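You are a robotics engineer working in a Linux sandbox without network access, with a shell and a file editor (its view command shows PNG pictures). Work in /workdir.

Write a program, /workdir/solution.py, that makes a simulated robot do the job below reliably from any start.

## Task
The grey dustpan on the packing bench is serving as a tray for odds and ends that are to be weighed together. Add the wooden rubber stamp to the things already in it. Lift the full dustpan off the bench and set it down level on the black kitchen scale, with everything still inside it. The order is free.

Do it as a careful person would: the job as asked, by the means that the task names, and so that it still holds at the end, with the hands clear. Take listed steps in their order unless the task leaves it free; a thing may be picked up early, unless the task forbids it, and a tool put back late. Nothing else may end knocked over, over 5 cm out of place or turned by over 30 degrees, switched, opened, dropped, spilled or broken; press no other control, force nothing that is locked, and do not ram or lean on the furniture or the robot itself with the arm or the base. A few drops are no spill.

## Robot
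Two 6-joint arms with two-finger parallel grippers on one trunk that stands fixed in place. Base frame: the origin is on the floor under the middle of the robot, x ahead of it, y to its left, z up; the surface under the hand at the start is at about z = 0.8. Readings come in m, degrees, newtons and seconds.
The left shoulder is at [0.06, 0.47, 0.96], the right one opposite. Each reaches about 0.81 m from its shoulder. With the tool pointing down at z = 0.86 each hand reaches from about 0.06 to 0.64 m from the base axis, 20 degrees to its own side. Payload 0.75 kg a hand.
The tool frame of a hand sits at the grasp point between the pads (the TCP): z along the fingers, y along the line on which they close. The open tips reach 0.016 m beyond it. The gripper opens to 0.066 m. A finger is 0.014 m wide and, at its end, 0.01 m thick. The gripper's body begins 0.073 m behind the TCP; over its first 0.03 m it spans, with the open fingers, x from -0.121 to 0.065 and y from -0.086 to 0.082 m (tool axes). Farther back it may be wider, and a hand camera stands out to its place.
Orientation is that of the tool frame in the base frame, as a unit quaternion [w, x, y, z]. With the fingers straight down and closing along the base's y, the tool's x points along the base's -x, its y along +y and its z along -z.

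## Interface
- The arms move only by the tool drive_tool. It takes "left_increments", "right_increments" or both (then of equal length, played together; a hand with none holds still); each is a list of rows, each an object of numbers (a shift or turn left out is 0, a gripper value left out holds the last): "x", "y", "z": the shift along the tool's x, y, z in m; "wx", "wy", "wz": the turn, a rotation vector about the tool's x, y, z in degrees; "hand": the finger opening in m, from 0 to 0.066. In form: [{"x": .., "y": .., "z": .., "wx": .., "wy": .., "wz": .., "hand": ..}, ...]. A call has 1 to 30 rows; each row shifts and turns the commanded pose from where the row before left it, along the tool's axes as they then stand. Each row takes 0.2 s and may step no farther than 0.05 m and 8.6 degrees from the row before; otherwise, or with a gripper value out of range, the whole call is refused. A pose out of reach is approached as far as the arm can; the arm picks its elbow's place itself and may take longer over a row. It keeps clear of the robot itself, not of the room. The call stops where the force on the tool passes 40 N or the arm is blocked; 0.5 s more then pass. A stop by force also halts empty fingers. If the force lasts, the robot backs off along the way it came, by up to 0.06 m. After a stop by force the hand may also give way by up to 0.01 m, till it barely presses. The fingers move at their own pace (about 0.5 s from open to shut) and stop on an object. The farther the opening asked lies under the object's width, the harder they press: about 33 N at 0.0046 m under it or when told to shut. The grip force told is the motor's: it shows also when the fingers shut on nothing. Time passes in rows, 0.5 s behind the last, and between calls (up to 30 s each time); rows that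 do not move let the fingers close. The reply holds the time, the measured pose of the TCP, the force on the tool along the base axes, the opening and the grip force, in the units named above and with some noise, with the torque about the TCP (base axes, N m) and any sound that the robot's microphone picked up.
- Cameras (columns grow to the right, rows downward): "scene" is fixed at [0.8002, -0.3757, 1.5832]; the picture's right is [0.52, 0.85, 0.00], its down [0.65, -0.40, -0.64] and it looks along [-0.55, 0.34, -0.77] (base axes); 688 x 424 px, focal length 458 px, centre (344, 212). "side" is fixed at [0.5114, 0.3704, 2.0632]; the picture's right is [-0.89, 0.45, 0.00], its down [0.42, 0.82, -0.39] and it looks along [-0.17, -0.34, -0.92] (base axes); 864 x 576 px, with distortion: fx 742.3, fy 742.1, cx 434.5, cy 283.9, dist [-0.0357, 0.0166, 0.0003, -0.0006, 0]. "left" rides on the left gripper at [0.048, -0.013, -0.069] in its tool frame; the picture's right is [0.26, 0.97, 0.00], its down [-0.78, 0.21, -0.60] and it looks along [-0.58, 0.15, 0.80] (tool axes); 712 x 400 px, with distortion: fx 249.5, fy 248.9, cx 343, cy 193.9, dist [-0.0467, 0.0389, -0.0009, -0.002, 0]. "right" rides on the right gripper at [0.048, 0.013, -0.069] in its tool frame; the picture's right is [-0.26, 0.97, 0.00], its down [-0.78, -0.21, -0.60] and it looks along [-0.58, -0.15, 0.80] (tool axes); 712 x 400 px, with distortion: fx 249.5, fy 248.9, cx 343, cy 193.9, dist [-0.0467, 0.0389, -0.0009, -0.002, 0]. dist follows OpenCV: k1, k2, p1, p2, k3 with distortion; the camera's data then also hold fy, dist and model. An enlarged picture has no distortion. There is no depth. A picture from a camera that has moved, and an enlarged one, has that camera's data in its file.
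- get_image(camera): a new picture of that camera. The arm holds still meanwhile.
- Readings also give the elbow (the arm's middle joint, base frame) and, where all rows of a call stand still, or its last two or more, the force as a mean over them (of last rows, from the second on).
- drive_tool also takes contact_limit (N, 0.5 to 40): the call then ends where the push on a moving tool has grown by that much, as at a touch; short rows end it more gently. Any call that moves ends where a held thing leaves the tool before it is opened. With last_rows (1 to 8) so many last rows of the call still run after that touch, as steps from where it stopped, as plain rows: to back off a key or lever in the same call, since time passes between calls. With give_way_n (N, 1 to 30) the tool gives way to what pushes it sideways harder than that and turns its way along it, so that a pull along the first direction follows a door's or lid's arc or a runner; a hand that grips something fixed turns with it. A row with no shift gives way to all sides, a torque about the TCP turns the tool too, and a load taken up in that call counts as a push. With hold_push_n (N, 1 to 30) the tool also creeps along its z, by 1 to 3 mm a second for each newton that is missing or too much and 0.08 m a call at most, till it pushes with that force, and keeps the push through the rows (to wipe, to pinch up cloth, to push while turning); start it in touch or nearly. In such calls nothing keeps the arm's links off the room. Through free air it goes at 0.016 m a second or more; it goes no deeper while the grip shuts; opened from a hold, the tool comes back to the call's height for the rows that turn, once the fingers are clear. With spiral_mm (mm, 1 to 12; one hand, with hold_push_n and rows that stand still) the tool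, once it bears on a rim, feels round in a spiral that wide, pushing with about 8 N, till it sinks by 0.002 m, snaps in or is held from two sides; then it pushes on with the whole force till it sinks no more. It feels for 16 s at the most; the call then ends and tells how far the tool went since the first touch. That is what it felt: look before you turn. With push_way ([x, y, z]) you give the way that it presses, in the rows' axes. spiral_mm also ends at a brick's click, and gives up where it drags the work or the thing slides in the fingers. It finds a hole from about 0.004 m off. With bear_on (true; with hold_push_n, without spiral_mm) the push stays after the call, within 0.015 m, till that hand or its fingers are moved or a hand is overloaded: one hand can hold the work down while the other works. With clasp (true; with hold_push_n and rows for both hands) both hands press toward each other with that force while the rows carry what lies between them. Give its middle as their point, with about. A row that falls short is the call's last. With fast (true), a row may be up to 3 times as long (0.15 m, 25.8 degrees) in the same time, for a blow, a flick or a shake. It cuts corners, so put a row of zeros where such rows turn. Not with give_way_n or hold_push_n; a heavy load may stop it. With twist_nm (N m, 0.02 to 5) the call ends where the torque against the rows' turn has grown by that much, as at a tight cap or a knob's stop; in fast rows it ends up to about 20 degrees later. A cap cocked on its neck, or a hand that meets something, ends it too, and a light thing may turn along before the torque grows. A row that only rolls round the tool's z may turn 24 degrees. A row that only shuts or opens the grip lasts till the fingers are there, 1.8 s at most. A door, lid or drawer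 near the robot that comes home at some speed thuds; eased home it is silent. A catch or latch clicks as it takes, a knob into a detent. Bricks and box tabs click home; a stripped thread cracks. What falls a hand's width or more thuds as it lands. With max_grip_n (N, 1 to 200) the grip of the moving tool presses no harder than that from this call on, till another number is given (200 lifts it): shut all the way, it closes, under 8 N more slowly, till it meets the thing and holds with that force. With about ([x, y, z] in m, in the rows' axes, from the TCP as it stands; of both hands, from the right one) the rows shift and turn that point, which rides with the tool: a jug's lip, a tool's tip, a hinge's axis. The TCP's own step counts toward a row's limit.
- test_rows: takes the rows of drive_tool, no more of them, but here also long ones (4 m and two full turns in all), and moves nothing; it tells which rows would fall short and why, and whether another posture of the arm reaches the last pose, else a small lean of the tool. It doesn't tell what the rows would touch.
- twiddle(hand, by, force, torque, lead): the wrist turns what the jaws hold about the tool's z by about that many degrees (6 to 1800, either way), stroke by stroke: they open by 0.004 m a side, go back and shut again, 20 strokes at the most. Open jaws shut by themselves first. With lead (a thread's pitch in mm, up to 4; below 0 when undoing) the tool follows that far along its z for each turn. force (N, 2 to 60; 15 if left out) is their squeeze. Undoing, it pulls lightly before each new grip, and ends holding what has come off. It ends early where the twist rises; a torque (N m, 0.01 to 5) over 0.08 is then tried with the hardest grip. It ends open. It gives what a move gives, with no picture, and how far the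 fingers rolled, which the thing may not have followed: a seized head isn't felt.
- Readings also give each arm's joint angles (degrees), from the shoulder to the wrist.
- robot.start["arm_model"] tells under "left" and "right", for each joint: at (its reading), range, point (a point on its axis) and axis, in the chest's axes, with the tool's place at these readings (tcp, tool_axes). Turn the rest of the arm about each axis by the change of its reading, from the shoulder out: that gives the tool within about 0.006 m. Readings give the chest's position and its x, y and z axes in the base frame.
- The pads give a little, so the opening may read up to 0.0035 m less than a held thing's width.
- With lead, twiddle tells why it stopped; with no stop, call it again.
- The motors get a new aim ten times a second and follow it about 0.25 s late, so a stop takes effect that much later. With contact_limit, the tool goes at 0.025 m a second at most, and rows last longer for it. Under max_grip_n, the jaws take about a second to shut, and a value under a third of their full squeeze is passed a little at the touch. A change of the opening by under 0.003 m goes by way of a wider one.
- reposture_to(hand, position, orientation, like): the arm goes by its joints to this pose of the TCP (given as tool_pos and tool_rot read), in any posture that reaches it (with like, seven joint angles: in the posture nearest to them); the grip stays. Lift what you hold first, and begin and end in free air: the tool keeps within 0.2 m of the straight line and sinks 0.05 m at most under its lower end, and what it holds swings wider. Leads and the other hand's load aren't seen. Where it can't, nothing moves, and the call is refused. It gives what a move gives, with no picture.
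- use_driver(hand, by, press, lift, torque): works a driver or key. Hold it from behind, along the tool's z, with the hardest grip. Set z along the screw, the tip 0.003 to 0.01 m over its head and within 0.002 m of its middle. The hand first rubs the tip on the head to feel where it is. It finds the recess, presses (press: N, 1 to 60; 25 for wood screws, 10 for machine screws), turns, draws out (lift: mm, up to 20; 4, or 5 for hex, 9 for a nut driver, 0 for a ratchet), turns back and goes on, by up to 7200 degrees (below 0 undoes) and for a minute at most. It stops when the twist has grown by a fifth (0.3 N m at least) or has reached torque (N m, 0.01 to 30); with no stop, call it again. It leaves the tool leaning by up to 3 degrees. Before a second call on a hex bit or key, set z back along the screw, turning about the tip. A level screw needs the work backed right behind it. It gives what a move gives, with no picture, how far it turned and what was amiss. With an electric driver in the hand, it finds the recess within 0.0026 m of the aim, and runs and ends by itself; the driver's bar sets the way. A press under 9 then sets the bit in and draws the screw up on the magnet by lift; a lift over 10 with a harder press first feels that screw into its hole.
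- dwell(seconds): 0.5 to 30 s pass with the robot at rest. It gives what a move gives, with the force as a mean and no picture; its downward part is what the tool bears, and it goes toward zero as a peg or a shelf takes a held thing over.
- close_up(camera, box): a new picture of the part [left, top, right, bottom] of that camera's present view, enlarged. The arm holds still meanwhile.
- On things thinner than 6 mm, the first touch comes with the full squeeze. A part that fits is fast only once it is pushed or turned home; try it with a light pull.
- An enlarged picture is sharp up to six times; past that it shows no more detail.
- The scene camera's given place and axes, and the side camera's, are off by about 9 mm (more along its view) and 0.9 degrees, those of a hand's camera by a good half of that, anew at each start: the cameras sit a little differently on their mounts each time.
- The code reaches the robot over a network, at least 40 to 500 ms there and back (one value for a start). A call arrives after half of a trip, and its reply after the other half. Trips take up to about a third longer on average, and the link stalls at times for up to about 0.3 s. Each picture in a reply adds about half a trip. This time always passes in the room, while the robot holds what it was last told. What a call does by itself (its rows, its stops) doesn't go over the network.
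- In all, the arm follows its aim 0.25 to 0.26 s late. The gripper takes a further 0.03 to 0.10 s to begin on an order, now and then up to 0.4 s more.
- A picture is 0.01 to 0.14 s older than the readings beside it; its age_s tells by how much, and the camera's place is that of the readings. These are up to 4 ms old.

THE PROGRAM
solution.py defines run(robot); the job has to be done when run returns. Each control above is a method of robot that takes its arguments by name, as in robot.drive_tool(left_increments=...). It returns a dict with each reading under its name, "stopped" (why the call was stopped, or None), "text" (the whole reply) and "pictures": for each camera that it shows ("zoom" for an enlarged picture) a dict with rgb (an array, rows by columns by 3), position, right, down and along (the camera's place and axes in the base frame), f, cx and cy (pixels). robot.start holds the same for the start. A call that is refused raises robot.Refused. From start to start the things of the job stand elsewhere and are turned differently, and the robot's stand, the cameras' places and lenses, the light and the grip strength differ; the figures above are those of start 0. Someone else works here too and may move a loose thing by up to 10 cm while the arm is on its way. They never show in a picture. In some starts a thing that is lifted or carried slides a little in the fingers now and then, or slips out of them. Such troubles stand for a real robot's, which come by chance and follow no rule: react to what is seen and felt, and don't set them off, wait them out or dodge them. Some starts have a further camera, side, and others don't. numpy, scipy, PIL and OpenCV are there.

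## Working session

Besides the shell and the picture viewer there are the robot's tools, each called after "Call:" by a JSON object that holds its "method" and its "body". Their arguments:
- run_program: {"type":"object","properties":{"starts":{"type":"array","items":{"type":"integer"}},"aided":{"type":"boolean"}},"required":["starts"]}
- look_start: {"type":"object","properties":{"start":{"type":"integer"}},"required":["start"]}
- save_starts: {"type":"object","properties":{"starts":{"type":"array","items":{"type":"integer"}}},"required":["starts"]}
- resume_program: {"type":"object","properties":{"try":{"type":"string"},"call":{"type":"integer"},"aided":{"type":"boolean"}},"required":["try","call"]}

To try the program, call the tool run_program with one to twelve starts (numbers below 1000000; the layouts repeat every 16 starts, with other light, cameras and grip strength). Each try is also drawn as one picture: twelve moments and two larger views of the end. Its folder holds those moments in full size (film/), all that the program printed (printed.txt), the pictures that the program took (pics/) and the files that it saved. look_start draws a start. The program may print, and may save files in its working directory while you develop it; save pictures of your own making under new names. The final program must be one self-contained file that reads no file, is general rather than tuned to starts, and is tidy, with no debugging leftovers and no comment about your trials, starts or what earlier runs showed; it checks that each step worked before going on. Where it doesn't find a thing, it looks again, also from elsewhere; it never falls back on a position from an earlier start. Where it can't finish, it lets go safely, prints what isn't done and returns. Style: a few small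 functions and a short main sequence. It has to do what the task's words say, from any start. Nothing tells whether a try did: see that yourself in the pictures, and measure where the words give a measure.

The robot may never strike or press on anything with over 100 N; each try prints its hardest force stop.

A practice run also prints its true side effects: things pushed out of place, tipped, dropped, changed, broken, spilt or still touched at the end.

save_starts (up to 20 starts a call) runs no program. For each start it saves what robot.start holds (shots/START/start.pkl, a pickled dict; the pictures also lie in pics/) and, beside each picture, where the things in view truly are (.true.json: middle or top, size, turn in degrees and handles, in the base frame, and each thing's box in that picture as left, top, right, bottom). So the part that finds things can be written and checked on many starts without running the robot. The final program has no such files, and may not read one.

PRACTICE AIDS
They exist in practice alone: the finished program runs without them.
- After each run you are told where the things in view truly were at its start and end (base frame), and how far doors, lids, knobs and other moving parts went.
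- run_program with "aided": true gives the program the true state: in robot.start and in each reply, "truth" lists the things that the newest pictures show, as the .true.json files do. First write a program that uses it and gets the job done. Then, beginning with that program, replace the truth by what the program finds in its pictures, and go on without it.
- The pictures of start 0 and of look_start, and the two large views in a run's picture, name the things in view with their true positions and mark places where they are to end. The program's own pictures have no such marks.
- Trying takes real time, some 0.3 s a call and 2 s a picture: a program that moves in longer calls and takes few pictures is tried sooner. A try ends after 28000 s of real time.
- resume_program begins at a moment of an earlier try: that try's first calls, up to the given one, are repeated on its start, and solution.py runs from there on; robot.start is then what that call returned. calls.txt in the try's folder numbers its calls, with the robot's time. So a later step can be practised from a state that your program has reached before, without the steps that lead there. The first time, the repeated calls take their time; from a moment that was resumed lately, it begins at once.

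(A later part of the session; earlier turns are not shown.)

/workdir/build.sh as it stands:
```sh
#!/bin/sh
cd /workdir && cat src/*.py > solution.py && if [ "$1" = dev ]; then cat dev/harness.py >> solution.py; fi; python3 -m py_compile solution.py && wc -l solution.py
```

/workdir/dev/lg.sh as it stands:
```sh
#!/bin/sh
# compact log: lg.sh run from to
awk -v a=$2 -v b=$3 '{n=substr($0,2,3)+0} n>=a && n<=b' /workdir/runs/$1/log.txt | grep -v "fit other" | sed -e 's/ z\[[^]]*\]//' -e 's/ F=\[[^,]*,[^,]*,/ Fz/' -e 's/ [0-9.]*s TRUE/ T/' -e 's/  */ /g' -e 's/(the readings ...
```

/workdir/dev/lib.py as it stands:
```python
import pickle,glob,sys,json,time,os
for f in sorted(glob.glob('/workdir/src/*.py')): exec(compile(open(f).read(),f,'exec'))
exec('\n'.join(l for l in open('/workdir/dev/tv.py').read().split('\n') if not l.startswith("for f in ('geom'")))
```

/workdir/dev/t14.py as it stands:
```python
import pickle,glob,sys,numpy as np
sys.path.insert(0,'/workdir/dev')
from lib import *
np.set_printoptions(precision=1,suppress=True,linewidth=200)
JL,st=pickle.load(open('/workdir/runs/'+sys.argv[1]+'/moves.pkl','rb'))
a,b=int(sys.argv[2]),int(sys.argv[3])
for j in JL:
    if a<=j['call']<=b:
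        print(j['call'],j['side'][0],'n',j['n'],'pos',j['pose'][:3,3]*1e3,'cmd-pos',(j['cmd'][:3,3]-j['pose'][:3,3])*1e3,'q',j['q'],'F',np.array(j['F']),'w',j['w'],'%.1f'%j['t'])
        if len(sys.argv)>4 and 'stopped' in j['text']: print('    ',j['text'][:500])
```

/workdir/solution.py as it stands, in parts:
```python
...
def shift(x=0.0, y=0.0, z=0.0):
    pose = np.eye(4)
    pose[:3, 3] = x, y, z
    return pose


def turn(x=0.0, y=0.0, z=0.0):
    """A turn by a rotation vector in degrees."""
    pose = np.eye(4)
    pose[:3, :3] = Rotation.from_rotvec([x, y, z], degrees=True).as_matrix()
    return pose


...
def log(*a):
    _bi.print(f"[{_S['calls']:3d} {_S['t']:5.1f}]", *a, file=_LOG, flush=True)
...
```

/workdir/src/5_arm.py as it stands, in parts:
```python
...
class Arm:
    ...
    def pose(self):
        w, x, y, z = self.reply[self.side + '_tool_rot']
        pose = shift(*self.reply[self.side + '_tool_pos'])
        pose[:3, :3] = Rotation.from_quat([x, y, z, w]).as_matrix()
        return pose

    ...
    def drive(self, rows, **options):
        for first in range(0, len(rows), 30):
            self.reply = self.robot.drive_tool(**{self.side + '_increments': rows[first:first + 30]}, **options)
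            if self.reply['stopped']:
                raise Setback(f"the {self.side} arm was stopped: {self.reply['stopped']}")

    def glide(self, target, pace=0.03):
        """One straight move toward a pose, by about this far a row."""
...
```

```bash
cd /workdir && cat src/4_chain.py src/5_arm.py src/6_find.py
```

```text
# ---------------------------------------------------------------- the arms

class Chain:
    """An arm's kinematics, from the robot's own description of it."""

    def __init__(self, start, side):
        model = start['arm_model'][side]
        chest = shift(*start['chest position'])
        chest[:3, :3] = np.array(start['chest axes']).T
        self.used = [i for i, (low, high) in enumerate(model['range']) if high > low]
        self.at, self.limits, axes, points = (np.array(model[key], float)[self.used] for key in ('at', 'range', 'axis', 'point'))
        self.axes = axes @ chest[:3, :3].T / norm(axes, axis=1, keepdims=True)
        self.points = apply(chest, points)
        self.tool = shift(*model['tcp'])
        self.tool[:3, :3] = Rotation.from_matrix(np.array(model['tool_axes']).T).as_matrix()
        self.tool = chest @ self.tool

    def forward(self, joints):
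        """The tool's pose, and its nudge for one degree of each joint."""
        pose, axes, points = np.eye(4), [], []
        for axis, point, angle in zip(self.axes, self.points, joints - self.at):
            axes.append(pose[:3, :3] @ axis)
            points.append(apply(pose, point))
            pose = pose @ shift(*point) @ turn(*axis * angle) @ shift(*-point)
        pose = pose @ self.tool
        return pose, np.c_[np.cross(np.radians(axes), pose[:3, 3] - points), axes].T

    def solve(self, pose, joints):
        """The joint angles for a pose, found from those given; None if it is out of reach."""
        for _ in range(30):
            reached, slopes = self.forward(joints)
            miss = gap(reached, pose)
            if norm(miss[:3]) < 2e-4 and norm(miss[3:]) < 0.05:
                return joints
            step = np.linalg.lstsq(slopes, miss, rcond=None)[0]
            joints = np.clip(joints + step * min(1, 25 / np.abs(step).max()), *self.limits.T)
        return None


DOWN = turn(y=180)
STAND_OFF = 0.09


class Arm:
    """One arm with its gripper and its hand camera."""

    def __init__(self, robot, side):
        self.robot, self.side, self.reply, self.shut = robot, side, robot.start, False
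        self.chain = chain = Chain(robot.start, side)
        self.shoulder, self.wrist = chain.points[1], apply(inv(chain.tool), chain.points[4])
        self.length = norm(np.diff(chain.points[[1, 2, 4]], axis=0), axis=1).sum()
        self.brightest = robot.start['pictures'][side]['rgb']
        self.mount = inv(self.pose()) @ View(robot.start['pictures'][side]).pose
        self.rest = shift(0.24, self.shoulder[1], BENCH + 0.33) @ turn(y=-30) @ DOWN
        self.rest_joints = chain.solve(self.rest, chain.at)

    def pose(self):
        w, x, y, z = self.reply[self.side + '_tool_rot']
        pose = shift(*self.reply[self.side + '_tool_pos'])
        pose[:3, :3] = Rotation.from_quat([x, y, z, w]).as_matrix()
        return pose

    def opening(self):
        return self.reply[self.side + '_gripper_width']

    def holds(self):
        return self.shut and self.opening() > 0.0015

    def twist(self, pose):
        """By how much the hand is turned away from the arm's own direction."""
        outward = pose[:2, 3] - self.shoulder[:2]
        return np.degrees(np.arccos(np.clip(-pose[:2, 0] @ outward / norm(pose[:2, 0]) / norm(outward), -1, 1)))

    def slack(self, pose):
        """How much farther than to this pose the arm could stretch."""
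        return self.length - norm(apply(pose, self.wrist) - self.shoulder)

    def reaches(self, poses, slack=0.022):
        """Whether the arm gets to these poses in turn, neither stretched out nor near a joint's limit."""
        if min(map(self.slack, poses)) < slack:
            return False
        joints = self.rest_joints
        for pose in poses:
            joints = self.chain.solve(pose, joints) if self.twist(pose) < 100 else None
            if joints is None or np.abs(joints[:, None] - self.chain.limits).min() < 10:
                return False
        return True

    def drive(self, rows, **options):
        for first in range(0, len(rows), 30):
            self.reply = self.robot.drive_tool(**{self.side + '_increments': rows[first:first + 30]}, **options)
            if self.reply['stopped']:
                raise Setback(f"the {self.side} arm was stopped: {self.reply['stopped']}")

    def glide(self, target, pace=0.03):
        """One straight move toward a pose, by about this far a row."""
        pose = self.pose()
        whole = gap(pose, target)
        count = int(max(norm(whole[:3]) / pace, norm(whole[3:]) / (200 * pace))) + 1
        rows = []
        for _ in range(count):
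            step = gap(np.eye(4), inv(pose) @ nudge(pose, whole / count))
            rows.append(dict(zip(('x', 'y', 'z', 'wx', 'wy', 'wz'), step.tolist())))
            pose = nudge(pose, whole / count)
        self.drive(rows)

    def move(self, target, pace=0.03, tolerance=0.005):
        """Go to a pose, and make up for what the soft joints leave of the way."""
        for _ in range(7):
            self.glide(target, pace)
            miss = gap(self.pose(), target)
            if norm(miss[:3]) < tolerance and norm(miss[3:]) < 300 * tolerance:
                return

    def grip(self, opening):
        self.shut = self.shut or opening == 0
        self.drive([{'hand': opening}])
        self.shut = opening == 0

    def touch_down(self, push):
        """Sink straight down until what is held bears with so many newtons on what is under it."""
        for _ in range(4):
            height = self.pose()[2, 3]
            self.drive([{}] * 18, hold_push_n=push, push_way=(-self.pose()[2, :3]).tolist())
            if height - self.pose()[2, 3] < 0.02:
                return

    def travel(self, target):
        """Go to a pose by way of the free air over the bench, leaving and arriving along the fingers."""
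        here = self.pose()
        height = max(BENCH + 0.17, min(here[2, 3], target[2, 3]))
        for pose in (here, target):
            if pose[2, 3] < height - 0.02:
                self.glide(pose @ shift(z=(height - pose[2, 3]) / min(pose[2, 2], -0.5)), 0.02)
        self.move(target, tolerance=0.008)

    def park(self):
        if norm(gap(self.pose(), self.rest)[:3]) > 0.03:
            self.travel(self.rest)

    def look(self):
        """A picture of the wide open hand's camera, placed by where the fingers appear, and with them left out.
        The black fingers show best in the brightest of all such pictures so far."""
        picture = self.robot.get_image(camera=self.side)['pictures'][self.side]
        self.brightest = np.maximum(self.brightest, picture['rgb'])
        view = View(picture)
        tool = view.pose @ inv(self.mount)
        seen, quality = search(View({**picture, 'rgb': self.brightest}), FINGERS, [tool] * 6, spread(0.012, 0.012, 0.7, 0.7), blur=7)
        if quality > 0.6:
            view.pose = tool @ inv(seen) @ view.pose
        corners = np.array([(0.010, 0.031, 0.018), (-0.004, 0.031, 0.018), (0.019, 0.061, -0.03), (-0.02, 0.036, -0.03)])
        for side in (-1, 1):
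            tips, roots = view.project(apply(tool, corners * [1, side, 1])).reshape(2, 2, 2)
            view.cover(np.r_[tips, tips + 20 * (roots - tips)])
        return view


# ---------------------------------------------------------------- finding the things on the bench

WORK_AREA = np.array(box((0.2, 0.62), (-0.56, 0.42), (BENCH, BENCH + 0.08)))
FOUND = 0.5


def spread(sideways, up, lean, spin):
    return np.array([sideways, sideways, up, lean, lean, spin])


def close_view(robot, camera, points):
    """An enlarged picture of a fixed camera that takes in these points."""
    whole = View(robot.start['pictures'][camera])
    size = np.array(whole.usable.shape[::-1])
    pixels = whole.project(points)
    low = np.clip(pixels.min(axis=0), 0, size - 60)
    high = np.clip(pixels.max(axis=0), low + 60, size)
    return View(robot.close_up(camera=camera, box=[int(v) for v in (*low, *high)])['pictures']['zoom'])


def along_ray(view, point, height):
    """The point at this height on the camera's line of sight through the given one."""
    eye = view.pose[:3, 3]
    return eye + (point - eye) * (height - eye[2]) / (point[2] - eye[2])


def at_rest(view, pose, like):
    """A fitted pose with the height and lean of a thing that rests: a picture tells little of how far off it is."""
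    return placed(along_ray(view, pose[:3, 3], like[2, 3]), turn(z=gap(like, pose)[5]) @ like)


def misjudged(view, pose, error):
    """A pose with an error (a nudge) in height and lean added to it, on the same line of sight."""
    return placed(along_ray(view, pose[:3, 3], pose[2, 3] + error[2]), nudge(pose, error))


def bench_grid(yaws):
    return [shift(x, y, BENCH) @ turn(z=a) for x in (0.32, 0.42, 0.52) for y in np.arange(-0.4, 0.31, 0.1) for a in yaws]


def find_scale(view, lean):
    """The scale's pose. Its outline doesn't tell at which end the button is; the controls have to show."""
    pose, quality = search(view, SCALE, bench_grid(range(0, 180, 30)), spread(0.05, 0.01 * lean, 0.6 * lean, 15), tries=1000)
    if pose is not None:
        pose, quality = search(view, SCALE, [pose, pose @ turn(z=180)] * 2, spread(0.012, 0.008 * lean, 0.5 * lean, 2), tries=1000)
    if quality > FOUND and match(view, CONTROLS, pose) > 0.15 + match(view, CONTROLS, pose @ turn(z=180)):
        return at_rest(view, pose, shift(z=BENCH) @ turn(z=yaw(pose)))


def find_pan(view, lean):
    pose, quality = search(view, PAN, bench_grid((-30, 0, 30)), spread(0.05, 0.012, 1.5 * lean, 15), tries=1500)
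    if pose is not None:
        pose, quality = search(view, PAN, [pose] * 4, spread(0.02, 0.015, 8, 8))
    if quality > FOUND:
        return at_rest(view, pose, shift(z=BENCH) @ turn(z=yaw(pose)))


def wooden_spots(view, cell=0.04):
    """Places on the bench where something of the stamp's colour shows."""
    rows, columns = np.nonzero((view.channels['wood'] > 1) & (view.usable > 0))
    rays = np.c_[(np.c_[columns, rows] - view.centre) / view.focal, np.ones(len(rows))] @ view.pose[:3, :3].T
    depths = (BENCH + 0.03 - view.pose[2, 3]) / np.minimum(rays[:, 2], -0.1)
    spots = view.pose[:3, 3] + rays * depths[:, None]
    areas = (depths / view.focal[0]) ** 2 * np.all((spots > WORK_AREA[0]) & (spots < WORK_AREA[-1]), axis=1)
    owner = np.unique(np.floor(spots[:, :2] / cell), axis=0, return_inverse=True)[1].ravel()
    return [spots[owner == i].mean(axis=0) for i in np.nonzero(np.bincount(owner, areas) > 2.5e-4)[0]]


def stamp_guesses(spot):
    """The ways in which the stamp can rest around a spot: upright, on a long side, or on an end."""
    upright = [shift(*spot[:2], BENCH + KNOB_HEIGHT) @ turn(z=a) for a in range(0, 180, 30)]
    lying = [shift(*spot[:2], BENCH + height) @ turn(z=a) @ fallen @ shift(z=0.03)
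             for height, fallen in ((KNOB, turn(x=90)), (0.024, turn(y=105))) for a in range(0, 360, 30)]
    return upright + lying


def find_stamp(view, lean):
    guesses = [guess for spot in wooden_spots(view) for guess in stamp_guesses(spot)]
    pose, quality = search(view, STAMP, guesses, spread(0.025, 0.01, 2 + 2 * lean, 15), tries=500, keep=16, blur=3, least=1)
    if quality > FOUND:
        return at_rest(view, pose, min(guesses, key=lambda guess: norm(gap(guess, pose)[3:])))


class Thing:
    """Where a thing is, and by how much each fixed camera misjudges its height and lean."""

    def __init__(self, name, shape, finder):
        self.name, self.shape, self.finder = name, shape, finder
        self.pose, self.errors = None, {}


class Lookout:
    """Keeps track of the things, as far as it can with one camera, the first in its list, so that their poses agree."""

    def __init__(self, robot, arms):
        self.robot, self.arms = robot, arms
        self.cameras = [camera for camera in ('scene', 'side') if camera in robot.start['pictures']]
        self.pan, self.scale = Thing('dustpan', PAN, find_pan), Thing('scale', SCALE, find_scale)
        self.stamp = Thing('stamp', STAMP, find_stamp)
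        self.first_load = self.stamp_spot = None

    def view_of(self, thing, camera=None, margin=0.05):
        points = apply(thing.pose, thing.shape.corners)[:, None] + box(*[(-margin, margin)] * 3)
        view = close_view(self.robot, camera or self.cameras[0], points.reshape(-1, 3))
        if thing is self.scale and self.pan.pose is not None:
            view.cover(view.project(apply(self.pan.pose, PAN.corners)))
        return view

    def follow(self, thing, camera=None, resting=True):
        """Look for a thing around where it should be, and tell whether it shows.
        A pose farther off has to fit clearly better, and a half hidden thing keeps a pose that still fits."""
        camera = camera or self.cameras[0]
        view, error = self.view_of(thing, camera), thing.errors.get(camera)
        guess = thing.pose if error is None else misjudged(view, thing.pose, error)
        shown = view.outline(thing.shape, guess)[-1].sum()
        enough = FOUND * min(1, 2 * shown)
        if error is not None and shown < 0.65 and match(view, thing.shape, guess) > enough:
            return True
        guesses = [guess if resting else shift(z=-drop) @ guess for drop in (0, 0, 0, 0.02, 0.04)]
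        seen, quality = search(view, thing.shape, guesses, spread(0.035, 0.015, 2 if resting else 6, 10))
        if error is not None:
            near = search(view, thing.shape, [guess] * 2, spread(0.012, 0.002 if resting else 0.006, 0.7, 3), tries=1000)
            seen, quality = near if near[1] > quality - 0.04 else (seen, quality)
        if quality > enough and (resting or error is None):
            thing.pose = at_rest(view, seen, thing.pose)
            thing.errors.setdefault(camera, gap(thing.pose, seen) * [0, 0, 1, 1, 1, 0])
        elif quality > enough:
            thing.pose = misjudged(view, seen, -error)
        return quality > enough

    def spot(self, thing, camera):
        """Look for a thing all over the bench, and tell whether it shows. What looks like it has to bear a closer look."""
        view, before = close_view(self.robot, camera, WORK_AREA), thing.pose
        for _ in range(3):
            thing.pose = thing.finder(view, 1)
            if thing.pose is None:
                break
            if self.follow(thing, camera):
                return True
            view.cover(view.project(apply(thing.pose, thing.shape.corners)))
        thing.pose = before
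        return False

    def locate(self, thing):
        return thing.pose is not None and self.follow(thing) or self.spot(thing, self.cameras[0])

    def find(self, thing):
        """Look for a thing from one place after another: with the fixed cameras, then with the hands' cameras."""
        if self.locate(thing) or any(self.spot(thing, camera) for camera in self.cameras[1:]):
            return
        for x, y, arm in itertools.product((0.3, 0.4), (0.28, 0.08), self.arms):
            arm.grip(WIDE_OPEN)
            arm.travel(shift(x, np.copysign(y, arm.shoulder[1]), BENCH + 0.28) @ DOWN)
            pose = thing.finder(arm.look(), 5)
            arm.park()
            if pose is not None:
                thing.pose = pose
                return
        raise Setback(f'the {thing.name} is nowhere to be seen')

    def settle_pan(self):
        """Mend the pan's pose by what it rests on: the bench, the scale, or both, when it leans on the scale's edge."""
        view = View(self.robot.start['pictures'][self.cameras[0]])
        low, half, high = (at_rest(view, self.pan.pose, level(self.pan.pose, BENCH + k * SCALE_TOP)) for k in (0, 0.5, 1))
        apart = abs((inv(self.scale.pose) @ low)[1, 3])
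        self.pan.pose = low if apart > 0.28 else half if apart > 0.13 else high
        if self.pan.pose is half:
            self.follow(self.pan, resting=False)

    def survey(self):
        """With the arms out of the way, find all three things."""
        for arm in self.arms:
            arm.park()
        for _ in range(len(self.cameras)):
            if self.locate(self.pan) and self.locate(self.scale):
                break
            self.cameras.append(self.cameras.pop(0))
        else:
            self.find(self.pan)
            self.find(self.scale)
        self.settle_pan()
        if self.first_load is None:
            self.first_load = self.load_colours()
        self.stamp.pose = None if self.stamp_spot is None else self.pan.pose @ self.stamp_spot
        self.find(self.stamp)
        self.stamp_spot = inv(self.pan.pose) @ self.stamp.pose if self.stamp_in_pan() else None

    def stamp_in_pan(self):
        x, y, _ = apply(inv(self.pan.pose) @ self.stamp.pose, [0, 0, -0.04])
        return abs(x) < 0.085 and abs(y) < 0.12

    def pan_on_scale(self):
        miss = gap(WEIGHING_PLACE, inv(self.scale.pose) @ self.pan.pose)
        return abs(miss[0]) < 0.025 and -0.012 < miss[1] < 0.02 and abs(miss[5]) < 10

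    def load_is_whole(self):
        """Whether each colour that the pan held at first is still in it. The walls hide more or less of each."""
        return np.all(self.load_colours() > self.first_load / 4 - 1e-4)

    def load_colours(self, cell=0.002):
        """How much of the pan's floor is covered by things of each strong hue, in square metres."""
        floor = pan_floor((-0.078, 0.088), (-0.12, 0.12), cell)
        colours = sample_colours(self.view_of(self.pan), apply(self.pan.pose, floor))
        hue, saturation, _ = cv2.cvtColor(colours / np.median(colours, axis=(0, 1)), cv2.COLOR_RGB2HSV).reshape(-1, 3).T
        return np.bincount(np.round(hue[saturation > 0.4] / 30).astype(int) % 12, minlength=12) * cell ** 2


def pan_floor(xs, ys, cell):
    return np.stack(np.meshgrid(np.arange(*xs, cell), np.arange(*ys, cell), PAN_FLOOR + 0.004), axis=-1)[:, :, 0]


def sample_colours(view, points):
    pixels = view.project(points)
    return np.stack([sample(view.rgb[..., i].astype(np.float32), pixels) for i in range(3)], axis=-1)
```

```bash
cd /workdir && cat src/7_steps.py; cat dev/harness.py; cat dev/sm.py
```

```text
# ---------------------------------------------------------------- the steps of the job

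WEIGHING_PLACE = shift(0, 0.042, SCALE_TOP)  # off the middle, so that the pan doesn't rest on the tare button
STAMP_LIFT = 0.072
PAN_LIFT = 0.055
PAN_STRIDE = 0.045  # from one look to the next, so that a pan that has slid is not dragged far
MOST_STEPS = 14
HAND_BODY = np.array(box(np.linspace(-0.121, 0.065, 7), np.linspace(-0.086, 0.086, 7), [-0.073]))
OPEN_FINGERS = np.array(box([0], (-0.04, 0.04), [0.016]) + box((-0.015, 0.015), (-0.055, 0.055), [-0.03]))


def plan(arms, pose, grasps, places, ease, allowed=lambda tool: True):
    """The cheapest way for one arm to take a thing and put it down. Grasps and places come as (cost, pose).
    It costs much to leave the arm less slack than the ease: stretched out, it cannot lift, and misreads its forces."""
    options = []
    for (grasp_cost, grasp), (place_cost, place), arm in itertools.product(grasps, places, arms):
        strain = max(0, ease - arm.slack(pose @ grasp), ease - arm.slack(place @ grasp))
        options.append((grasp_cost + place_cost + 4000 * strain + 0.05 * arm.twist(pose @ grasp), arm, grasp, place))
    for _, arm, grasp, place in sorted(options, key=lambda option: option[0]):
        ends = pose @ grasp, place @ grasp
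        way = [step for end in ends for step in (end @ shift(z=-STAND_OFF), end, shift(z=STAMP_LIFT) @ end)]
        if allowed(ends[1]) and arm.reaches(way):
            return arm, grasp, place
    raise Setback('no arm reaches both the thing and its place')


def take(arm, thing, grasp, last_look, opening, widths):
    """Close in on a thing by what the hand's camera shows of it, and grip it."""
    pose, aim = thing.pose, thing.pose @ grasp
    arm.grip(WIDE_OPEN)
    arm.look()
    arm.travel(aim @ shift(z=-last_look - 0.06))
    leeways = spread(0.05, 0.025, 7, 10), spread(0.014, 0.014, 3.5, 3.5), spread(0.007, 0.007, 2.5, 2.5)
    for leeway, distance in zip(leeways, (last_look + 0.025, last_look, None)):
        pose, quality = search(arm.look(), thing.shape, [pose] * 8, leeway)
        if quality < 0.45:
            raise Setback(f'the {thing.name} is not where it was seen')
        wanted = pose @ grasp
        aim = wanted if arm.reaches([wanted], 0.008) else placed(wanted[:3, 3], aim)
        if distance:
            arm.move(aim @ shift(z=-distance), 0.012)
    arm.grip(opening)
    arm.move(aim, 0.01, 0.003)
    arm.grip(0)
    if not widths[0] < arm.opening() < widths[1]:
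        raise Setback(f'the fingers missed the {thing.name}')


def check_hold(arm, thing):
    if not arm.holds():
        raise Setback(f'the {thing.name} slipped out of the fingers')


def set_down(arm, push):
    """Rest what the hand holds on what is under it, open the fingers and draw them back."""
    if arm.holds():
        arm.touch_down(push)
    arm.grip(min(arm.opening() + 0.025, WIDE_OPEN))
    arm.glide(arm.pose() @ shift(z=-0.06), 0.012)


def clear_of(pan, points):
    """Whether these points of the hand stay above the pan with its load, and above the bench."""
    x, y, z = apply(inv(pan), points).T
    return np.all(z > np.where((np.abs(x + 0.04) < 0.18) & (np.abs(y) < 0.13), 0.056, 0.002))


def stamp_grasps(stamp, pan):
    """Ways to grip the knob from above. The farther the hand leans, the more it costs."""
    axis = stamp[:3, 2]
    if axis[2] > 0.7:
        leans = itertools.product(range(-180, 180, 15), [0], range(0, 46, 5))
    else:
        along = np.degrees(np.arctan2(axis[1], axis[0]))
        leans = itertools.product((along, along + 180), range(-30, 31, 10), range(-30, 41, 10))
    knob = shift(*stamp[:2, 3], max(stamp[2, 3], BENCH + 0.023))
    tools = [knob @ turn(z=heading) @ turn(x=roll) @ turn(y=-pitch) @ DOWN for heading, roll, pitch in leans]
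    return [(tilt(tool @ DOWN), inv(stamp) @ tool) for tool in tools if clear_of(pan, apply(tool, np.r_[HAND_BODY, OPEN_FINGERS]))]


def room_in_pan(view, pan, cell=0.002):
    """Points of the pan's floor (in its frame), and how far each is from the walls and from what lies there.
    The back and the right side are left free for the hand that will carry the pan."""
    floor = pan_floor((-0.044, 0.072), (-0.076, 0.12), cell)
    colours = np.log(cv2.medianBlur(sample_colours(view, apply(pan, floor)).astype(np.uint8), 7) + 12.0)
    warm, light = colours[..., 0] - colours[..., 2], colours.mean(axis=2)
    taken = (np.abs(warm - np.median(warm)) > 0.2) | (cv2.morphologyEx(light, cv2.MORPH_TOPHAT, np.ones((19, 19))) > 0.25)
    free = 1 - cv2.morphologyEx(taken.astype(np.uint8), cv2.MORPH_OPEN, np.ones((4, 4)))
    return floor, cell * cv2.distanceTransform(np.pad(free, 1), cv2.DIST_L2, 5)[1:-1, 1:-1]


def stamp_places(view, pan, stamp):
    """The best free place in the pan for each way of turning the stamp. The tighter it is, the more it costs."""
    floor, room = room_in_pan(view, pan)
    cell = floor[0, 1, 0] - floor[0, 0, 0]
    cells = np.stack(np.meshgrid(*map(np.arange, room.shape[::-1])), axis=-1)
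    places = []
    for angle in range(-180, 180, 15):
        turned = placed([0, 0, 0], turn(z=angle) @ stamp)
        footprint = apply(turned, STAMP.corners[::25])[:, :2] @ pan[:2, :2] / cell
        crowding = np.mean([np.exp(-sample(room, cells + corner) / 0.008) for corner in footprint], axis=0)
        best = np.unravel_index(crowding.argmin(), room.shape)
        spot = apply(pan, [*floor[best][:2], PAN_FLOOR + stamp[2, 3] - BENCH])
        places.append((300 * crowding[best] + 0.02 * abs(angle), placed(spot, turned)))
    return places


def add_stamp(lookout):
    stamp, pan = lookout.stamp, lookout.pan
    places = stamp_places(lookout.view_of(pan), pan.pose, stamp.pose)
    arm, grasp, place = plan(lookout.arms, stamp.pose, stamp_grasps(stamp.pose, pan.pose), places, 0.07,
                             lambda tool: clear_of(pan.pose, apply(tool, HAND_BODY)))
    spot = inv(pan.pose) @ place

    def bring(goal):
        arm.move(nudge(arm.pose(), gap(stamp.pose, goal)), 0.015)
        stamp.pose = goal
        check_hold(arm, stamp)

    take(arm, stamp, grasp, 0.03, WIDE_OPEN, (0.022, 0.04))
    lookout.follow(stamp)
    bring(shift(z=STAMP_LIFT) @ stamp.pose)
    for _ in range(3):
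        bring(shift(z=STAMP_LIFT) @ pan.pose @ spot)
        lookout.locate(pan)
        lookout.follow(stamp)
        if norm(gap(stamp.pose, pan.pose @ spot)[:2]) < 0.012:
            break
    bring(shift(z=0.015) @ pan.pose @ spot)
    set_down(arm, 2)
    lookout.stamp_spot = spot


def pan_grasps():
    """Ways to grip the back wall beside the handle, near the centre of mass. Held by the handle, the full pan tips forward."""
    return [(abs(lean - 15), shift(-0.0807, -0.04 * side, 0.025) @ turn(z=90 * side) @ turn(y=-lean) @ DOWN)
            for side in (1, -1) for lean in range(5, 26, 5)]


def pan_places(pan, scale):
    """The place on the scale, and at a high cost those on the bench on the way there, for the other arm to take over."""
    halts = np.arange(0.3, (inv(scale) @ pan)[1, 3] - 0.04, 0.02)
    return [(0, scale @ WEIGHING_PLACE)] + [(400 * y, scale @ shift(0, y)) for y in halts]


def carry_pan(lookout):
    """Carry the pan toward the scale, and onto it if one arm reaches that far."""
    pan, scale = lookout.pan, lookout.scale
    arm, grasp, place = plan(lookout.arms, pan.pose, pan_grasps(), pan_places(pan.pose, scale.pose), 0.1)
    spot = inv(scale.pose) @ place

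    def bring(goal, tolerance):
        arm.move(goal @ inv(pan.pose) @ arm.pose(), 0.012, tolerance)
        pan.pose = goal
        check_hold(arm, pan)

    take(arm, pan, grasp, 0.08, 0.024, (0.0015, 0.008))
    lookout.locate(pan)
    way = np.zeros(6)
    for _ in range(20):
        bring(level(nudge(pan.pose, way), BENCH + PAN_LIFT), 0.008)
        lookout.follow(pan, resting=False)
        if pan.pose[2, 3] < BENCH + PAN_LIFT - 0.02 or tilt(pan.pose) > 7:
            raise Setback('the dustpan slid in the fingers')
        if norm(gap(pan.pose, scale.pose)[:2]) > 0.2:
            lookout.locate(scale)
        way = gap(pan.pose, scale.pose @ spot)
        if norm(way[:2]) < 0.015:
            break
        way *= min(1, PAN_STRIDE / norm(way[:2]))
    bring(shift(z=0.012) @ scale.pose @ spot, 0.005)
    set_down(arm, 4)
    pan.pose = scale.pose @ spot


def next_step(lookout):
    """With the hands free, look at the bench. Tell what isn't done, and the step that does it."""
    for arm in lookout.arms:
        if arm.shut:
            set_down(arm, 3)
    lookout.survey()
    if not lookout.stamp_in_pan():
        return 'the stamp is not in the dustpan, nor the dustpan weighed with it', add_stamp
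    if not lookout.pan_on_scale():
        return 'the dustpan is not on the scale', carry_pan
    if not lookout.load_is_whole():
        return 'something that was in the dustpan is no longer seen in it', None
    return None, None


def run(robot):
    lookout = Lookout(robot, [Arm(robot, 'right'), Arm(robot, 'left')])
    undone = 'the stamp, the dustpan and the scale were not all found'
    for steps_left in range(MOST_STEPS, -1, -1):
        try:
            undone, step = next_step(lookout)
            if not (step and steps_left):
                break
            step(lookout)
        except (Setback, robot.Refused) as setback:
            print(f'Looking again, since {setback}.')
    print(f'Not done: {undone}.' if undone else 'Done: the dustpan is on the scale, with the stamp and its other things in it.')


# ================================================================ DEV HARNESS
import pickle as _pk, time as _time, builtins as _bi, traceback as _tb
np.set_printoptions(precision=3, suppress=True, linewidth=220)
_LOG = None
_FITS = []
_S = dict(truth=[], pic=None, t=0.0, calls=0)
def log(*a):
    _bi.print(f"[{_S['calls']:3d} {_S['t']:5.1f}]", *a, file=_LOG, flush=True)
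def _name(shape):
    return {id(PAN): 'pan', id(SCALE): 'scale', id(STAMP): 'stamp', id(CONTROLS): 'display'}.get(id(shape), 'other')
def _fmt(p):
    if p is None: return 'None'
    return '(%.0f %.0f %.0f | %.1f %.1f %.1f)' % (*(p[:3, 3] * 1e3), *gap(np.eye(4), p)[3:])
def _truth(kind):
    nm = {'pan': 'dustpan', 'scale': 'kitchen scale', 'stamp': 'rubber stamp'}.get(kind)
    out = ''
    for t in _S['truth']:
        if t['name'] == nm:
            if 'top' in t: out += ' top%s' % t['top']
            else: out += ' yaw %s tilt %s z%s' % (t.get('yaw'), t.get('tilt'), t.get('foot_top_z')) + (' h%s' % t['handles'][0] if 'handles' in t else ' c%s' % t.get('centre'))
    return out and ' TRUE' + out
_search = search
def search(view, shape, guesses, spread, *a, **k):
    t = _time.process_time(); pose, q = _search(view, shape, guesses, spread, *a, **k)
    n = _name(shape)
    d = '' if pose is None or len(guesses) > 12 or not len(guesses) else ' d%s' % np.round(gap(guesses[0], pose) * [1e3, 1e3, 1e3, 1, 1, 1], 0).astype(int)
    log(f"  fit {n} {getattr(view,'tag','')} q={q:.2f} {_fmt(pose) if n != 'other' else ''}{d} {_time.process_time() - t:.1f}s{_truth(n)}")
    if n != 'other' or q < 0.6:
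        _FITS.append(dict(shape=n, call=_S['calls'], tag=getattr(view, 'tag', ''), jpg=cv2.imencode('.png', view.rgb)[1], usable=cv2.imencode('.png', view.usable)[1], pose=view.pose, focal=view.focal, centre=view.centre,
                          guess=guesses[0] if len(guesses) else None, spread=np.array(spread), fit=pose, q=q, truth=_S['truth']))
    return pose, q
_vinit = View.__init__
def _vi(self, picture):
    _vinit(self, picture); self.tag = _S['pic']
View.__init__ = _vi
class _Robot:
    def __init__(s, r): s._r = r; s.start = r.start; s.Refused = r.Refused
    def __getattr__(s, n):
        f = getattr(s._r, n)
        def call(**k):
            r = f(**k); _S['calls'] += 1
            _S['t'] = r.get('clock', _S['t'])
            if r.get('pictures'): _S['truth'] = r.get('truth', []); _S['pic'] = k.get('camera')
            if r['stopped']: log('STOPPED', r['stopped'])
            return r
        return call
def _wrap(cls, name, after):
    f = getattr(cls, name)
    def g(self, *a, **k):
        c = _S['calls']; p = self.pose()
        r = f(self, *a, **k); after(self, p, _S['calls'] - c, *a); return r
    setattr(cls, name, g)
def _st(a): return f"w={a.opening():.4f} g={a.reply[a.side+'_gripper_force']} F={a.reply[a.side+'_force']}"
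_wrap(Arm, 'move', lambda a, p, n, t, *r: log(f"{a.side} move {_fmt(t @ DOWN)} n={n} miss={np.round(gap(t, a.pose()) * [1e3,1e3,1e3,1,1,1],1)} {_st(a)}"))
_wrap(Arm, 'grip', lambda a, p, n, w: log(f"{a.side} grip {w} moved={np.round(gap(p, a.pose()) * [1e3,1e3,1e3,1,1,1],1)} {_st(a)}"))
_wrap(Arm, 'touch_down', lambda a, p, n, *r: log(f"{a.side} touch moved={np.round(gap(p, a.pose()) * [1e3,1e3,1e3,1,1,1],1)} {_st(a)} {a.reply['text'][:0]}"))
_CMD = {}
_JL = []
_drive = Arm.drive
def _dr(self, rows, **k):
    c = _CMD.setdefault(self.side, self.pose())
    q0 = np.array(self.reply[self.side + '_joint angles'])[self.chain.used]; t0 = self.reply['clock']
    for r in rows: c = c @ shift(r.get('x', 0), r.get('y', 0), r.get('z', 0)) @ turn(r.get('wx', 0), r.get('wy', 0), r.get('wz', 0))
    _CMD[self.side] = c
    try: _drive(self, rows, **k)
    finally:
        q = np.array(self.reply[self.side + '_joint angles'])[self.chain.used]
        _JL.append(dict(side=self.side, call=_S['calls'], cmd=c, pose=self.pose(), q=q, q0=q0, t0=t0, t=self.reply['clock'], n=len(rows), k=k, F=self.reply[self.side + '_force'], text=self.reply['text'], w=self.opening()))
    if 'hold_push_n' in k and _S['truth']:
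        self.robot.get_image(camera='scene'); log('   after touch', _truth('stamp' if self.opening() > 0.026 else 'pan'))
Arm.drive = _dr
_glide = Arm.glide
def _gl(self, target, *a, **k):
    _glide(self, target, *a, **k); _JL[-1]['target'] = target
Arm.glide = _gl
_plan = plan
def plan(arms, pose, *a, **k):
    t = _time.process_time(); r = _plan(arms, pose, *a, **k)
    log(f"plan {r[0].side} tool {_fmt(pose @ r[1] @ DOWN)} -> {_fmt(r[2] @ r[1] @ DOWN)} place {_fmt(r[2])} {_time.process_time() - t:.1f}s"); return r
_lc = Lookout.load_colours
def _lcw(self):
    r = _lc(self); log('load', (r * 1e4).round()); return r
Lookout.load_colours = _lcw
def print(*a):
    log('PRINT', *a); _bi.print(*a)
_run = run
def run(robot):
    global _LOG
    _LOG = open('log.txt', 'w'); _S['truth'] = robot.start.get('truth', [])
    try: _run(_Robot(robot))
    except Exception: log(_tb.format_exc()); raise
    finally: _pk.dump(_FITS, open('fits.pkl', 'wb')); _pk.dump((_JL, {k: v for k, v in robot.start.items() if k != 'pictures'}), open('moves.pkl', 'wb'))
import re,sys,glob,numpy as np
for d in sorted(glob.glob('/workdir/runs/'+sys.argv[1]+'*')):
    L=open(d+'/log.txt').read().split('\n'); q={}
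    for l in L:
        m=re.search(r'fit (\w+) (\w+) q=([\d.]+)',l)
        if m: q.setdefault(m[1]+('H' if m[2] in('left','right') else ''),[]).append(float(m[3]))
    plans=''.join(re.search(r'plan (\w)',l)[1].upper() for l in L if ' plan ' in l)
    tl=[int(m[1]) for l in L if 'fit pan s' in l for m in [re.search(r'tilt (\d+)',l)] if m]
    miss=[(l[1:4].strip(),round(max(abs(float(x)) for x in re.search(r'miss=\[([^\]]*)',l)[1].split()[:3]))) for l in L if 'miss=' in l]
    its=[l[1:4].strip() for l in L if re.search(r' n=[5-7] ',l)]
    moved=[]; last={}
    for l in L:
        if ' grip 0 ' in l or ' touch ' in l: last={k:v for k,v in last.items() if k=='scale'}; held=' grip 0 ' in l; last['held']=held
        if re.search(r' grip 0\.0',l): last['held']=False
        m=re.search(r'fit (\w+) .* TRUE.*? [hc]\[([^\]]*)\]',l)
        if m and (m[1]=='scale' or not last.get('held')):
            p=np.array(eval(m[2]))
            if m[1] in last and np.linalg.norm(p-last[m[1]])>0.008: moved.append(f'{m[1]}@{l[1:4].strip()}:{np.round((p-last[m[1]])*1e3).astype(int)}')
            last[m[1]]=p
    print(d[-14:].split('/')[-1],L[-2][:11],plans,' '.join(f'{k}{min(v):.2f}' for k,v in q.items() if k!='otherH' or min(v)<0.7),'side' if any(' side q' in l for l in L) else '','tilt',max(tl or [0]),*[m for m in miss if m[1]>8],*(['its']+its if its else []),*(['MOVED']+moved if moved else []))
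    if len(sys.argv)>2 and sys.argv[2]=='q': continue
    for l in L:
        if ('PRINT' in l and 'Done:' not in l) or 'Error' in l: print('    ',re.sub(r'\(the readings.*|; the commanded.*|Looking again, since|arm was stopped: stopped','',l)[:140])
    if len(sys.argv)>2: print('    ',*[re.sub(r'\s+',' ',l[l.index('load')+4:]).replace('.','') for l in L if 'load' in l])
```

```bash
cd /workdir && dev/lg.sh 016_start116 52 68 200; python3 dev/t14.py 016_start116 55 66; grep -h -A0 " touch " runs/016*/log.txt | cut -c1-150 | head -50
```

```text
[ 52 134.2] fit pan left q=0.72 (455 191 799 | -5.1 3.1 10.7) d[ 2 0 -1 0 0 0] T top[0.45, 0.187, 0.805] yaw 0.0 tilt 0 h[0.293, 0.187, 0.849]
[ 53 139.0] left grip 0.024 moved=[-0.9 0.1 -1.3 0.1 0.1 -0.1] w=0.0241 g=0.0 Fz 4.5]
[ 54 141.9] left move (370 218 825 | -16.6 -14.1 -78.0) n=1 miss=[-0.2 1.1 -0.2 0.1 0.6 0.1] w=0.0241 g=0.0 Fz 5.5]
[ 55 143.2] left grip 0 moved=[ 0. -0.2 -0.4 -0.1 -0.1 -0.1] w=0.0025 g=33.7 Fz 7.5]
[ 56 143.2] fit pan scene q=0.71 (435 185 783 | -0.2 0.1 1.6) d[-2 0 1 0 0 1] T top[0.448, 0.188, 0.806] yaw 1.0 tilt 0 h[0.291, 0.186, 0.848]
[ 56 143.2] fit pan scene q=0.71 (435 185 782 | -0.2 0.1 1.6) d[-2 1 1 0 0 1] T top[0.448, 0.188, 0.806] yaw 1.0 tilt 0 h[0.291, 0.186, 0.848]
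[ 58 148.8] left move (370 219 880 | -17.0 -13.7 -77.8) n=2 miss=[-3.2 0.1 -2.4 0.2 0.8 -0.1] w=0.0027 g=32.9 Fz -13.1]
[ 59 148.8] fit pan scene q=0.71 (434 186 803 | -1.6 1.7 2.1) d[ 0 -1 -33 -1 1 1] T top[0.445, 0.192, 0.824] yaw 1.0 tilt 2 h[0.29, 0.189, 0.872]
[ 59 148.8] fit pan scene q=0.58 (440 175 819 | -1.1 0.2 1.7) d[ 6 -12 -18 -1 0 0] T top[0.445, 0.192, 0.824] yaw 1.0 tilt 2 h[0.29, 0.189, 0.872]
[ 59 148.8] PRINT Looking again, since the dustpan slid in the fingers.
[ 61 155.8] after touch TRUE top[0.455, 0.186, 0.82] yaw 1.0 tilt 2 h[0.298, 0.184, 0.863]
[ 61 155.8] left touch moved=[ 8.7 -4.5 -7.1 -1.3 -2.2 0.3] w=0.0027 g=33.2 Fz 4.0] 
[ 62 157.8] left grip 0.027700000000000002 moved=[-0.4 -0.4 -0.3 -0.2 -0.2 -0.5] w=0.0275 g=0.1 Fz 1.4]
[ 65 165.4] left move (240 470 1130 | 0.0 -30.0 0.0) n=1 miss=[-2.5 0.1 0.3 -1.2 -1. 0. ] w=0.0275 g=0.1 Fz -9.6]
[ 66 165.4] fit pan scene q=0.76 (442 182 782 | -0.4 0.3 2.1) d[ 8 -4 -21 1 -1 0] T top[0.454, 0.185, 0.805] yaw 1.0 tilt 0 h[0.298, 0.182, 0.849]
[ 66 165.4] fit pan scene q=0.68 (447 167 799 | -2.0 0.1 2.4) d[ 14 -19 -5 0 -2 0] T top[0.454, 0.185, 0.805] yaw 1.0 tilt 0 h[0.298, 0.182, 0.849]
[ 67 165.4] fit scale scene q=0.80 (415 -252 780 | -0.1 -0.2 0.4) d[0 0 0 0 0 0] T yaw 0.0 tilt 0 c[0.425, -0.25, 0.812]
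[ 67 165.4] fit scale scene q=0.80 (415 -252 780 | -0.1 -0.2 0.5) d[0 0 0 0 0 0] T yaw 0.0 tilt 0 c[0.425, -0.25, 0.812]
[ 68 165.4] fit stamp scene q=0.63 (417 180 828 | -2.2 -1.3 88.0) d[-3 4 -2 2 -1 1] T yaw -93.0 tilt 0 h[0.438, 0.166, 0.864]
[ 68 165.4] fit stamp scene q=0.61 (418 179 829 | -2.7 -0.5 88.1) d[-2 3 -1 1 -1 1] T yaw -93.0 tilt 0 h[0.438, 0.166, 0.864]
[ 68 165.4] plan left tool (368 203 825 | -11.5 -11.9 -87.3) -> (341 82 825 | -11.7 -11.8 -89.0) place (422 42 800 | 0.0 0.0 0.5) 0.0s
55 l n 1 pos [369.7 218.8 824.8] cmd-pos [-0.   1.1  8.2] q [ 30.5  18.2 117.4  29.   37.7 -70.4] F [0.4 1.4 7.5] w 0.0025 143.2
57 l n 5 pos [363.9 222.4 861.1] cmd-pos [ 5.8 -3.  26.9] q [ 30.6  13.3 115.6  24.2  45.5 -63.8] F [ -0.9   0.8 -12.6] w 0.0026 147.4
58 l n 2 pos [366.5 218.9 877.4] cmd-pos [ 8.5 -2.8 29.5] q [ 30.6  11.4 114.8  24.5  46.8 -64. ] F [ -2.2   0.  -13.1] w 0.0027 148.8
60 l n 18 pos [375.2 214.4 870.3] cmd-pos [-0.2  1.7 36.6] q [ 30.5  12.5 115.2  26.1  43.  -65.9] F [ 3.5 -0.5  4. ] w 0.0027 155.8
62 l n 1 pos [374.8 214.  870. ] cmd-pos [ 0.2  2.1 36.9] q [ 30.5  12.5 115.3  26.4  43.  -66.8] F [-1.9  0.   1.4] w 0.0275 157.8
63 l n 5 pos [369.1 237.8 913. ] cmd-pos [ 4.3 -0.2 49.9] q [ 27.5   6.1 114.4  23.6  52.2 -64.9] F [-2.2  0.1 -9.8] w 0.0275 159.8
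64 l n 4 pos [369.4 258.1 970.4] cmd-pos [ 2.5  1.4 49.3] q [ 24.4  -0.1 110.3  21.6  62.8 -63.5] F [-1.4 -1.  -9.5] w 0.0275 161.6
65 l n 14 pos [ 237.5  470.1 1130.3] cmd-pos [-0.6  0.9 44.7] q [ -2.7 -52.9 120.8   2.4  81.2  -2.1] F [ 2.3 -1.2 -9.6] w 0.0275 165.4
[ 33  91.6]    after touch  TRUE yaw -84.0 tilt 5 z[0.803, 0.886] h[0.385, 0.098, 0.866]
[ 33  91.6] left touch moved=[ 1.9 -3.4 -6.3 -0.4 -0.6 -0.4] w=0.0295 g=32.5 F=[-1.3, 0.5, 8.1] 
--
[ 71 170.4]    after touch  TRUE top[0.377, -0.005, 0.806] yaw 1.0 tilt 1 z[0.799, 0.866] h[0.22, -0.007, 0.848]
[ 71 170.4] left touch moved=[ 1.1 -1.5 -8.6 -0.5 -0.3 -0. ] w=0.0028 g=33.4 F=[0.1, 0.5, 5.8] 
--
[115 257.6]    after touch  TRUE top[0.377, -0.26, 0.829] yaw -1.0 tilt 0 z[0.824, 0.888] h[0.221, -0.257, 0.873]
[115 257.6] right touch moved=[ 0.2  1.  -8.7  0.4 -0.2  0.1] w=0.0026 g=32.7 F=[0.8, -0.7, 6.4] 
--
[ 33  89.0]    after touch  TRUE yaw -94.0 tilt 2 z[0.803, 0.883] h[0.441, 0.068, 0.865]
[ 33  89.0] right touch moved=[  0.6   0.9 -18.8   0.5  -0.1  -0.4] w=0.0298 g=33.2 F=[5.4, 5.0, 6.4] 
--
[ 85 204.0]    after touch  TRUE top[0.426, -0.309, 0.834] yaw -1.0 tilt 3 z[0.818, 0.899] h[0.268, -0.306, 0.871]
[ 85 204.0] right touch moved=[ 0.2  0.8 -2.3  0.1 -0.  -0.2] w=0.0030 g=33.0 F=[0.3, -0.4, 6.3] 
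--
[ 35  96.9]    after touch  TRUE yaw -97.0 tilt 9 z[0.803, 0.89] h[0.44, 0.161, 0.868]
[ 35  96.9] left touch moved=[  0.1  -1.1 -13.9  -0.3   0.2  -0.3] w=0.0295 g=33.2 F=[-1.2, 1.7, 6.5] 
--
[ 61 155.8]    after touch  TRUE top[0.455, 0.186, 0.82] yaw 1.0 tilt 2 z[0.808, 0.885] h[0.298, 0.184, 0.863]
[ 61 155.8] left touch moved=[ 8.7 -4.5 -7.1 -1.3 -2.2  0.3] w=0.0027 g=33.2 F=[3.5, -0.5, 4.0] 
--
[172 397.6]    after touch  TRUE top[0.423, 0.056, 0.805] yaw -1.0 tilt 0 z[0.8, 0.864] h[0.266, 0.058, 0.849]
[172 397.6] left touch moved=[  1.7  -1.6 -10.7  -0.5  -0.2   0.1] w=0.0027 g=32.7 F=[-0.8, 0.8, 6.4] 
--
[222 498.8]    after touch  TRUE top[0.425, -0.204, 0.83] yaw -1.0 tilt 1 z[0.822, 0.891] h[0.268, -0.201, 0.872]
[222 498.8] right touch moved=[ 1.3  1.2 -9.1  0.2 -0.  -0.3] w=0.0026 g=32.8 F=[1.8, 2.1, 6.1] 
--
[ 33  92.0]    after touch  TRUE yaw 83.0 tilt 2 z[0.803, 0.883] h[0.39, 0.113, 0.865]
[ 33  92.0] right touch moved=[  1.4   1.6 -19.6   0.5  -0.3   0.1] w=0.0300 g=27.3 F=[-1.3, -0.2, 7.1] 
--
[ 71 178.3]    after touch  TRUE top[0.376, -0.001, 0.806] yaw 0.0 tilt 1 z[0.798, 0.867] h[0.219, -0.002, 0.848]
[ 71 178.3] left touch moved=[ 0.5 -2.1 -9.2 -0.7 -0.3  0.5] w=0.0026 g=28.1 F=[1.5, -2.7, 8.7] 
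--
[113 270.5]    after touch  TRUE top[0.374, -0.256, 0.829] yaw 1.0 tilt 0 z[0.824, 0.888] h[0.217, -0.259, 0.873]
[113 270.5] right touch moved=[ 2.1  2.4 -6.1  0.3 -0.5  0.2] w=0.0028 g=27.9 F=[0.6, -0.4, 5.7] 
--
[ 34  86.5]    after touch  TRUE yaw 79.0 tilt 2 z[0.803, 0.884] h[0.378, 0.119, 0.866]
[ 34  86.5] right touch moved=[ 0.6  0.5 -9.6  0.3 -0.1 -0.2] w=0.0300 g=32.7 F=[1.4, 1.1, 6.7] 
--
[ 73 157.0]    after touch  TRUE top[0.383, -0.006, 0.808] yaw -1.0 tilt 2 z[0.796, 0.871] h[0.225, -0.005, 0.846]
[ 73 157.0] left touch moved=[  1.1  -2.  -10.1  -0.8  -0.4   0. ] w=0.0027 g=33.2 F=[1.2, 0.9, 5.6] 
--
[121 236.3]    after touch  TRUE top[0.376, -0.257, 0.832] yaw -1.0 tilt 2 z[0.819, 0.897] h[0.217, -0.255, 0.87]
[121 236.3] right touch moved=[ 1.7  1.6 -4.4  0.4 -0.4 -0.3] w=0.0027 g=32.6 F=[1.8, -0.8, 17.1] 
--
[ 33  82.2]    after touch  TRUE yaw -88.0 tilt 0 z[0.804, 0.882] h[0.445, 0.111, 0.864]
[ 33  82.2] left touch moved=[ -0.1  -0.9 -16.2  -0.5  -0.2   0.2] w=0.0292 g=30.7 F=[-1.1, 2.6, 7.0] 
--
[ 70 151.6]    after touch  TRUE top[0.431, -0.008, 0.806] yaw 0.0 tilt 0 z[0.799, 0.865] h[0.274, -0.007, 0.848]
[ 70 151.6] left touch moved=[  3.3  -5.2 -13.1  -1.   -0.8   0. ] w=0.0027 g=30.8 F=[-6.2, 9.0, 6.4] 
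```

```bash
cd /workdir && cp -r src src_ctx4 && python3 - <<'E'
import re
p='src/5_arm.py'; s=open(p).read()
s=s.replace("""        for _ in range(4):
            height = self.pose()[2, 3]
            self.drive([{}] * 18, hold_push_n=push, push_way=(-self.pose()[2, :3]).tolist())
            if height - self.pose()[2, 3] < 0.02:
                return
""","""        for _ in range(5):
            height = self.pose()[2, 3]
            self.drive([{}] * 20, hold_push_n=push, push_way=(-self.pose()[2, :3]).tolist())
            if height - self.pose()[2, 3] < 0.004:
                return
""")
open(p,'w').write(s)
p='src/7_steps.py'; s=open(p).read()
s=s.replace("MOST_STEPS = 14","MOST_STEPS = 24")
open(p,'w').write(s)
E
cat > dev/fault_drop.py <<'E'


# ---- DEV fault: the stamp is let go once, early in the carry
_F = dict(n=0)
_check = check_hold
def check_hold(arm, thing):
    if thing.name == 'stamp' and _F['n'] == 0:
        _F['n'] = 1
        k = int(abs(arm.pose()[0, 3]) * 1e4) % 3
        arm.glide(arm.pose() @ [turn(y=35), turn(y=-25), turn(x=30)][k] @ shift(z=-0.01), 0.02)
        log('FAULT drop', k)
        arm.robot.drive_tool(**{arm.side + '_increments': [{'hand': 0.05}]})
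        arm.drive([{'hand': 0}])
    _check(arm, thing)
E
./build.sh dev && cat dev/fault_drop.py >> solution.py
```

```text
1012 solution.py
```

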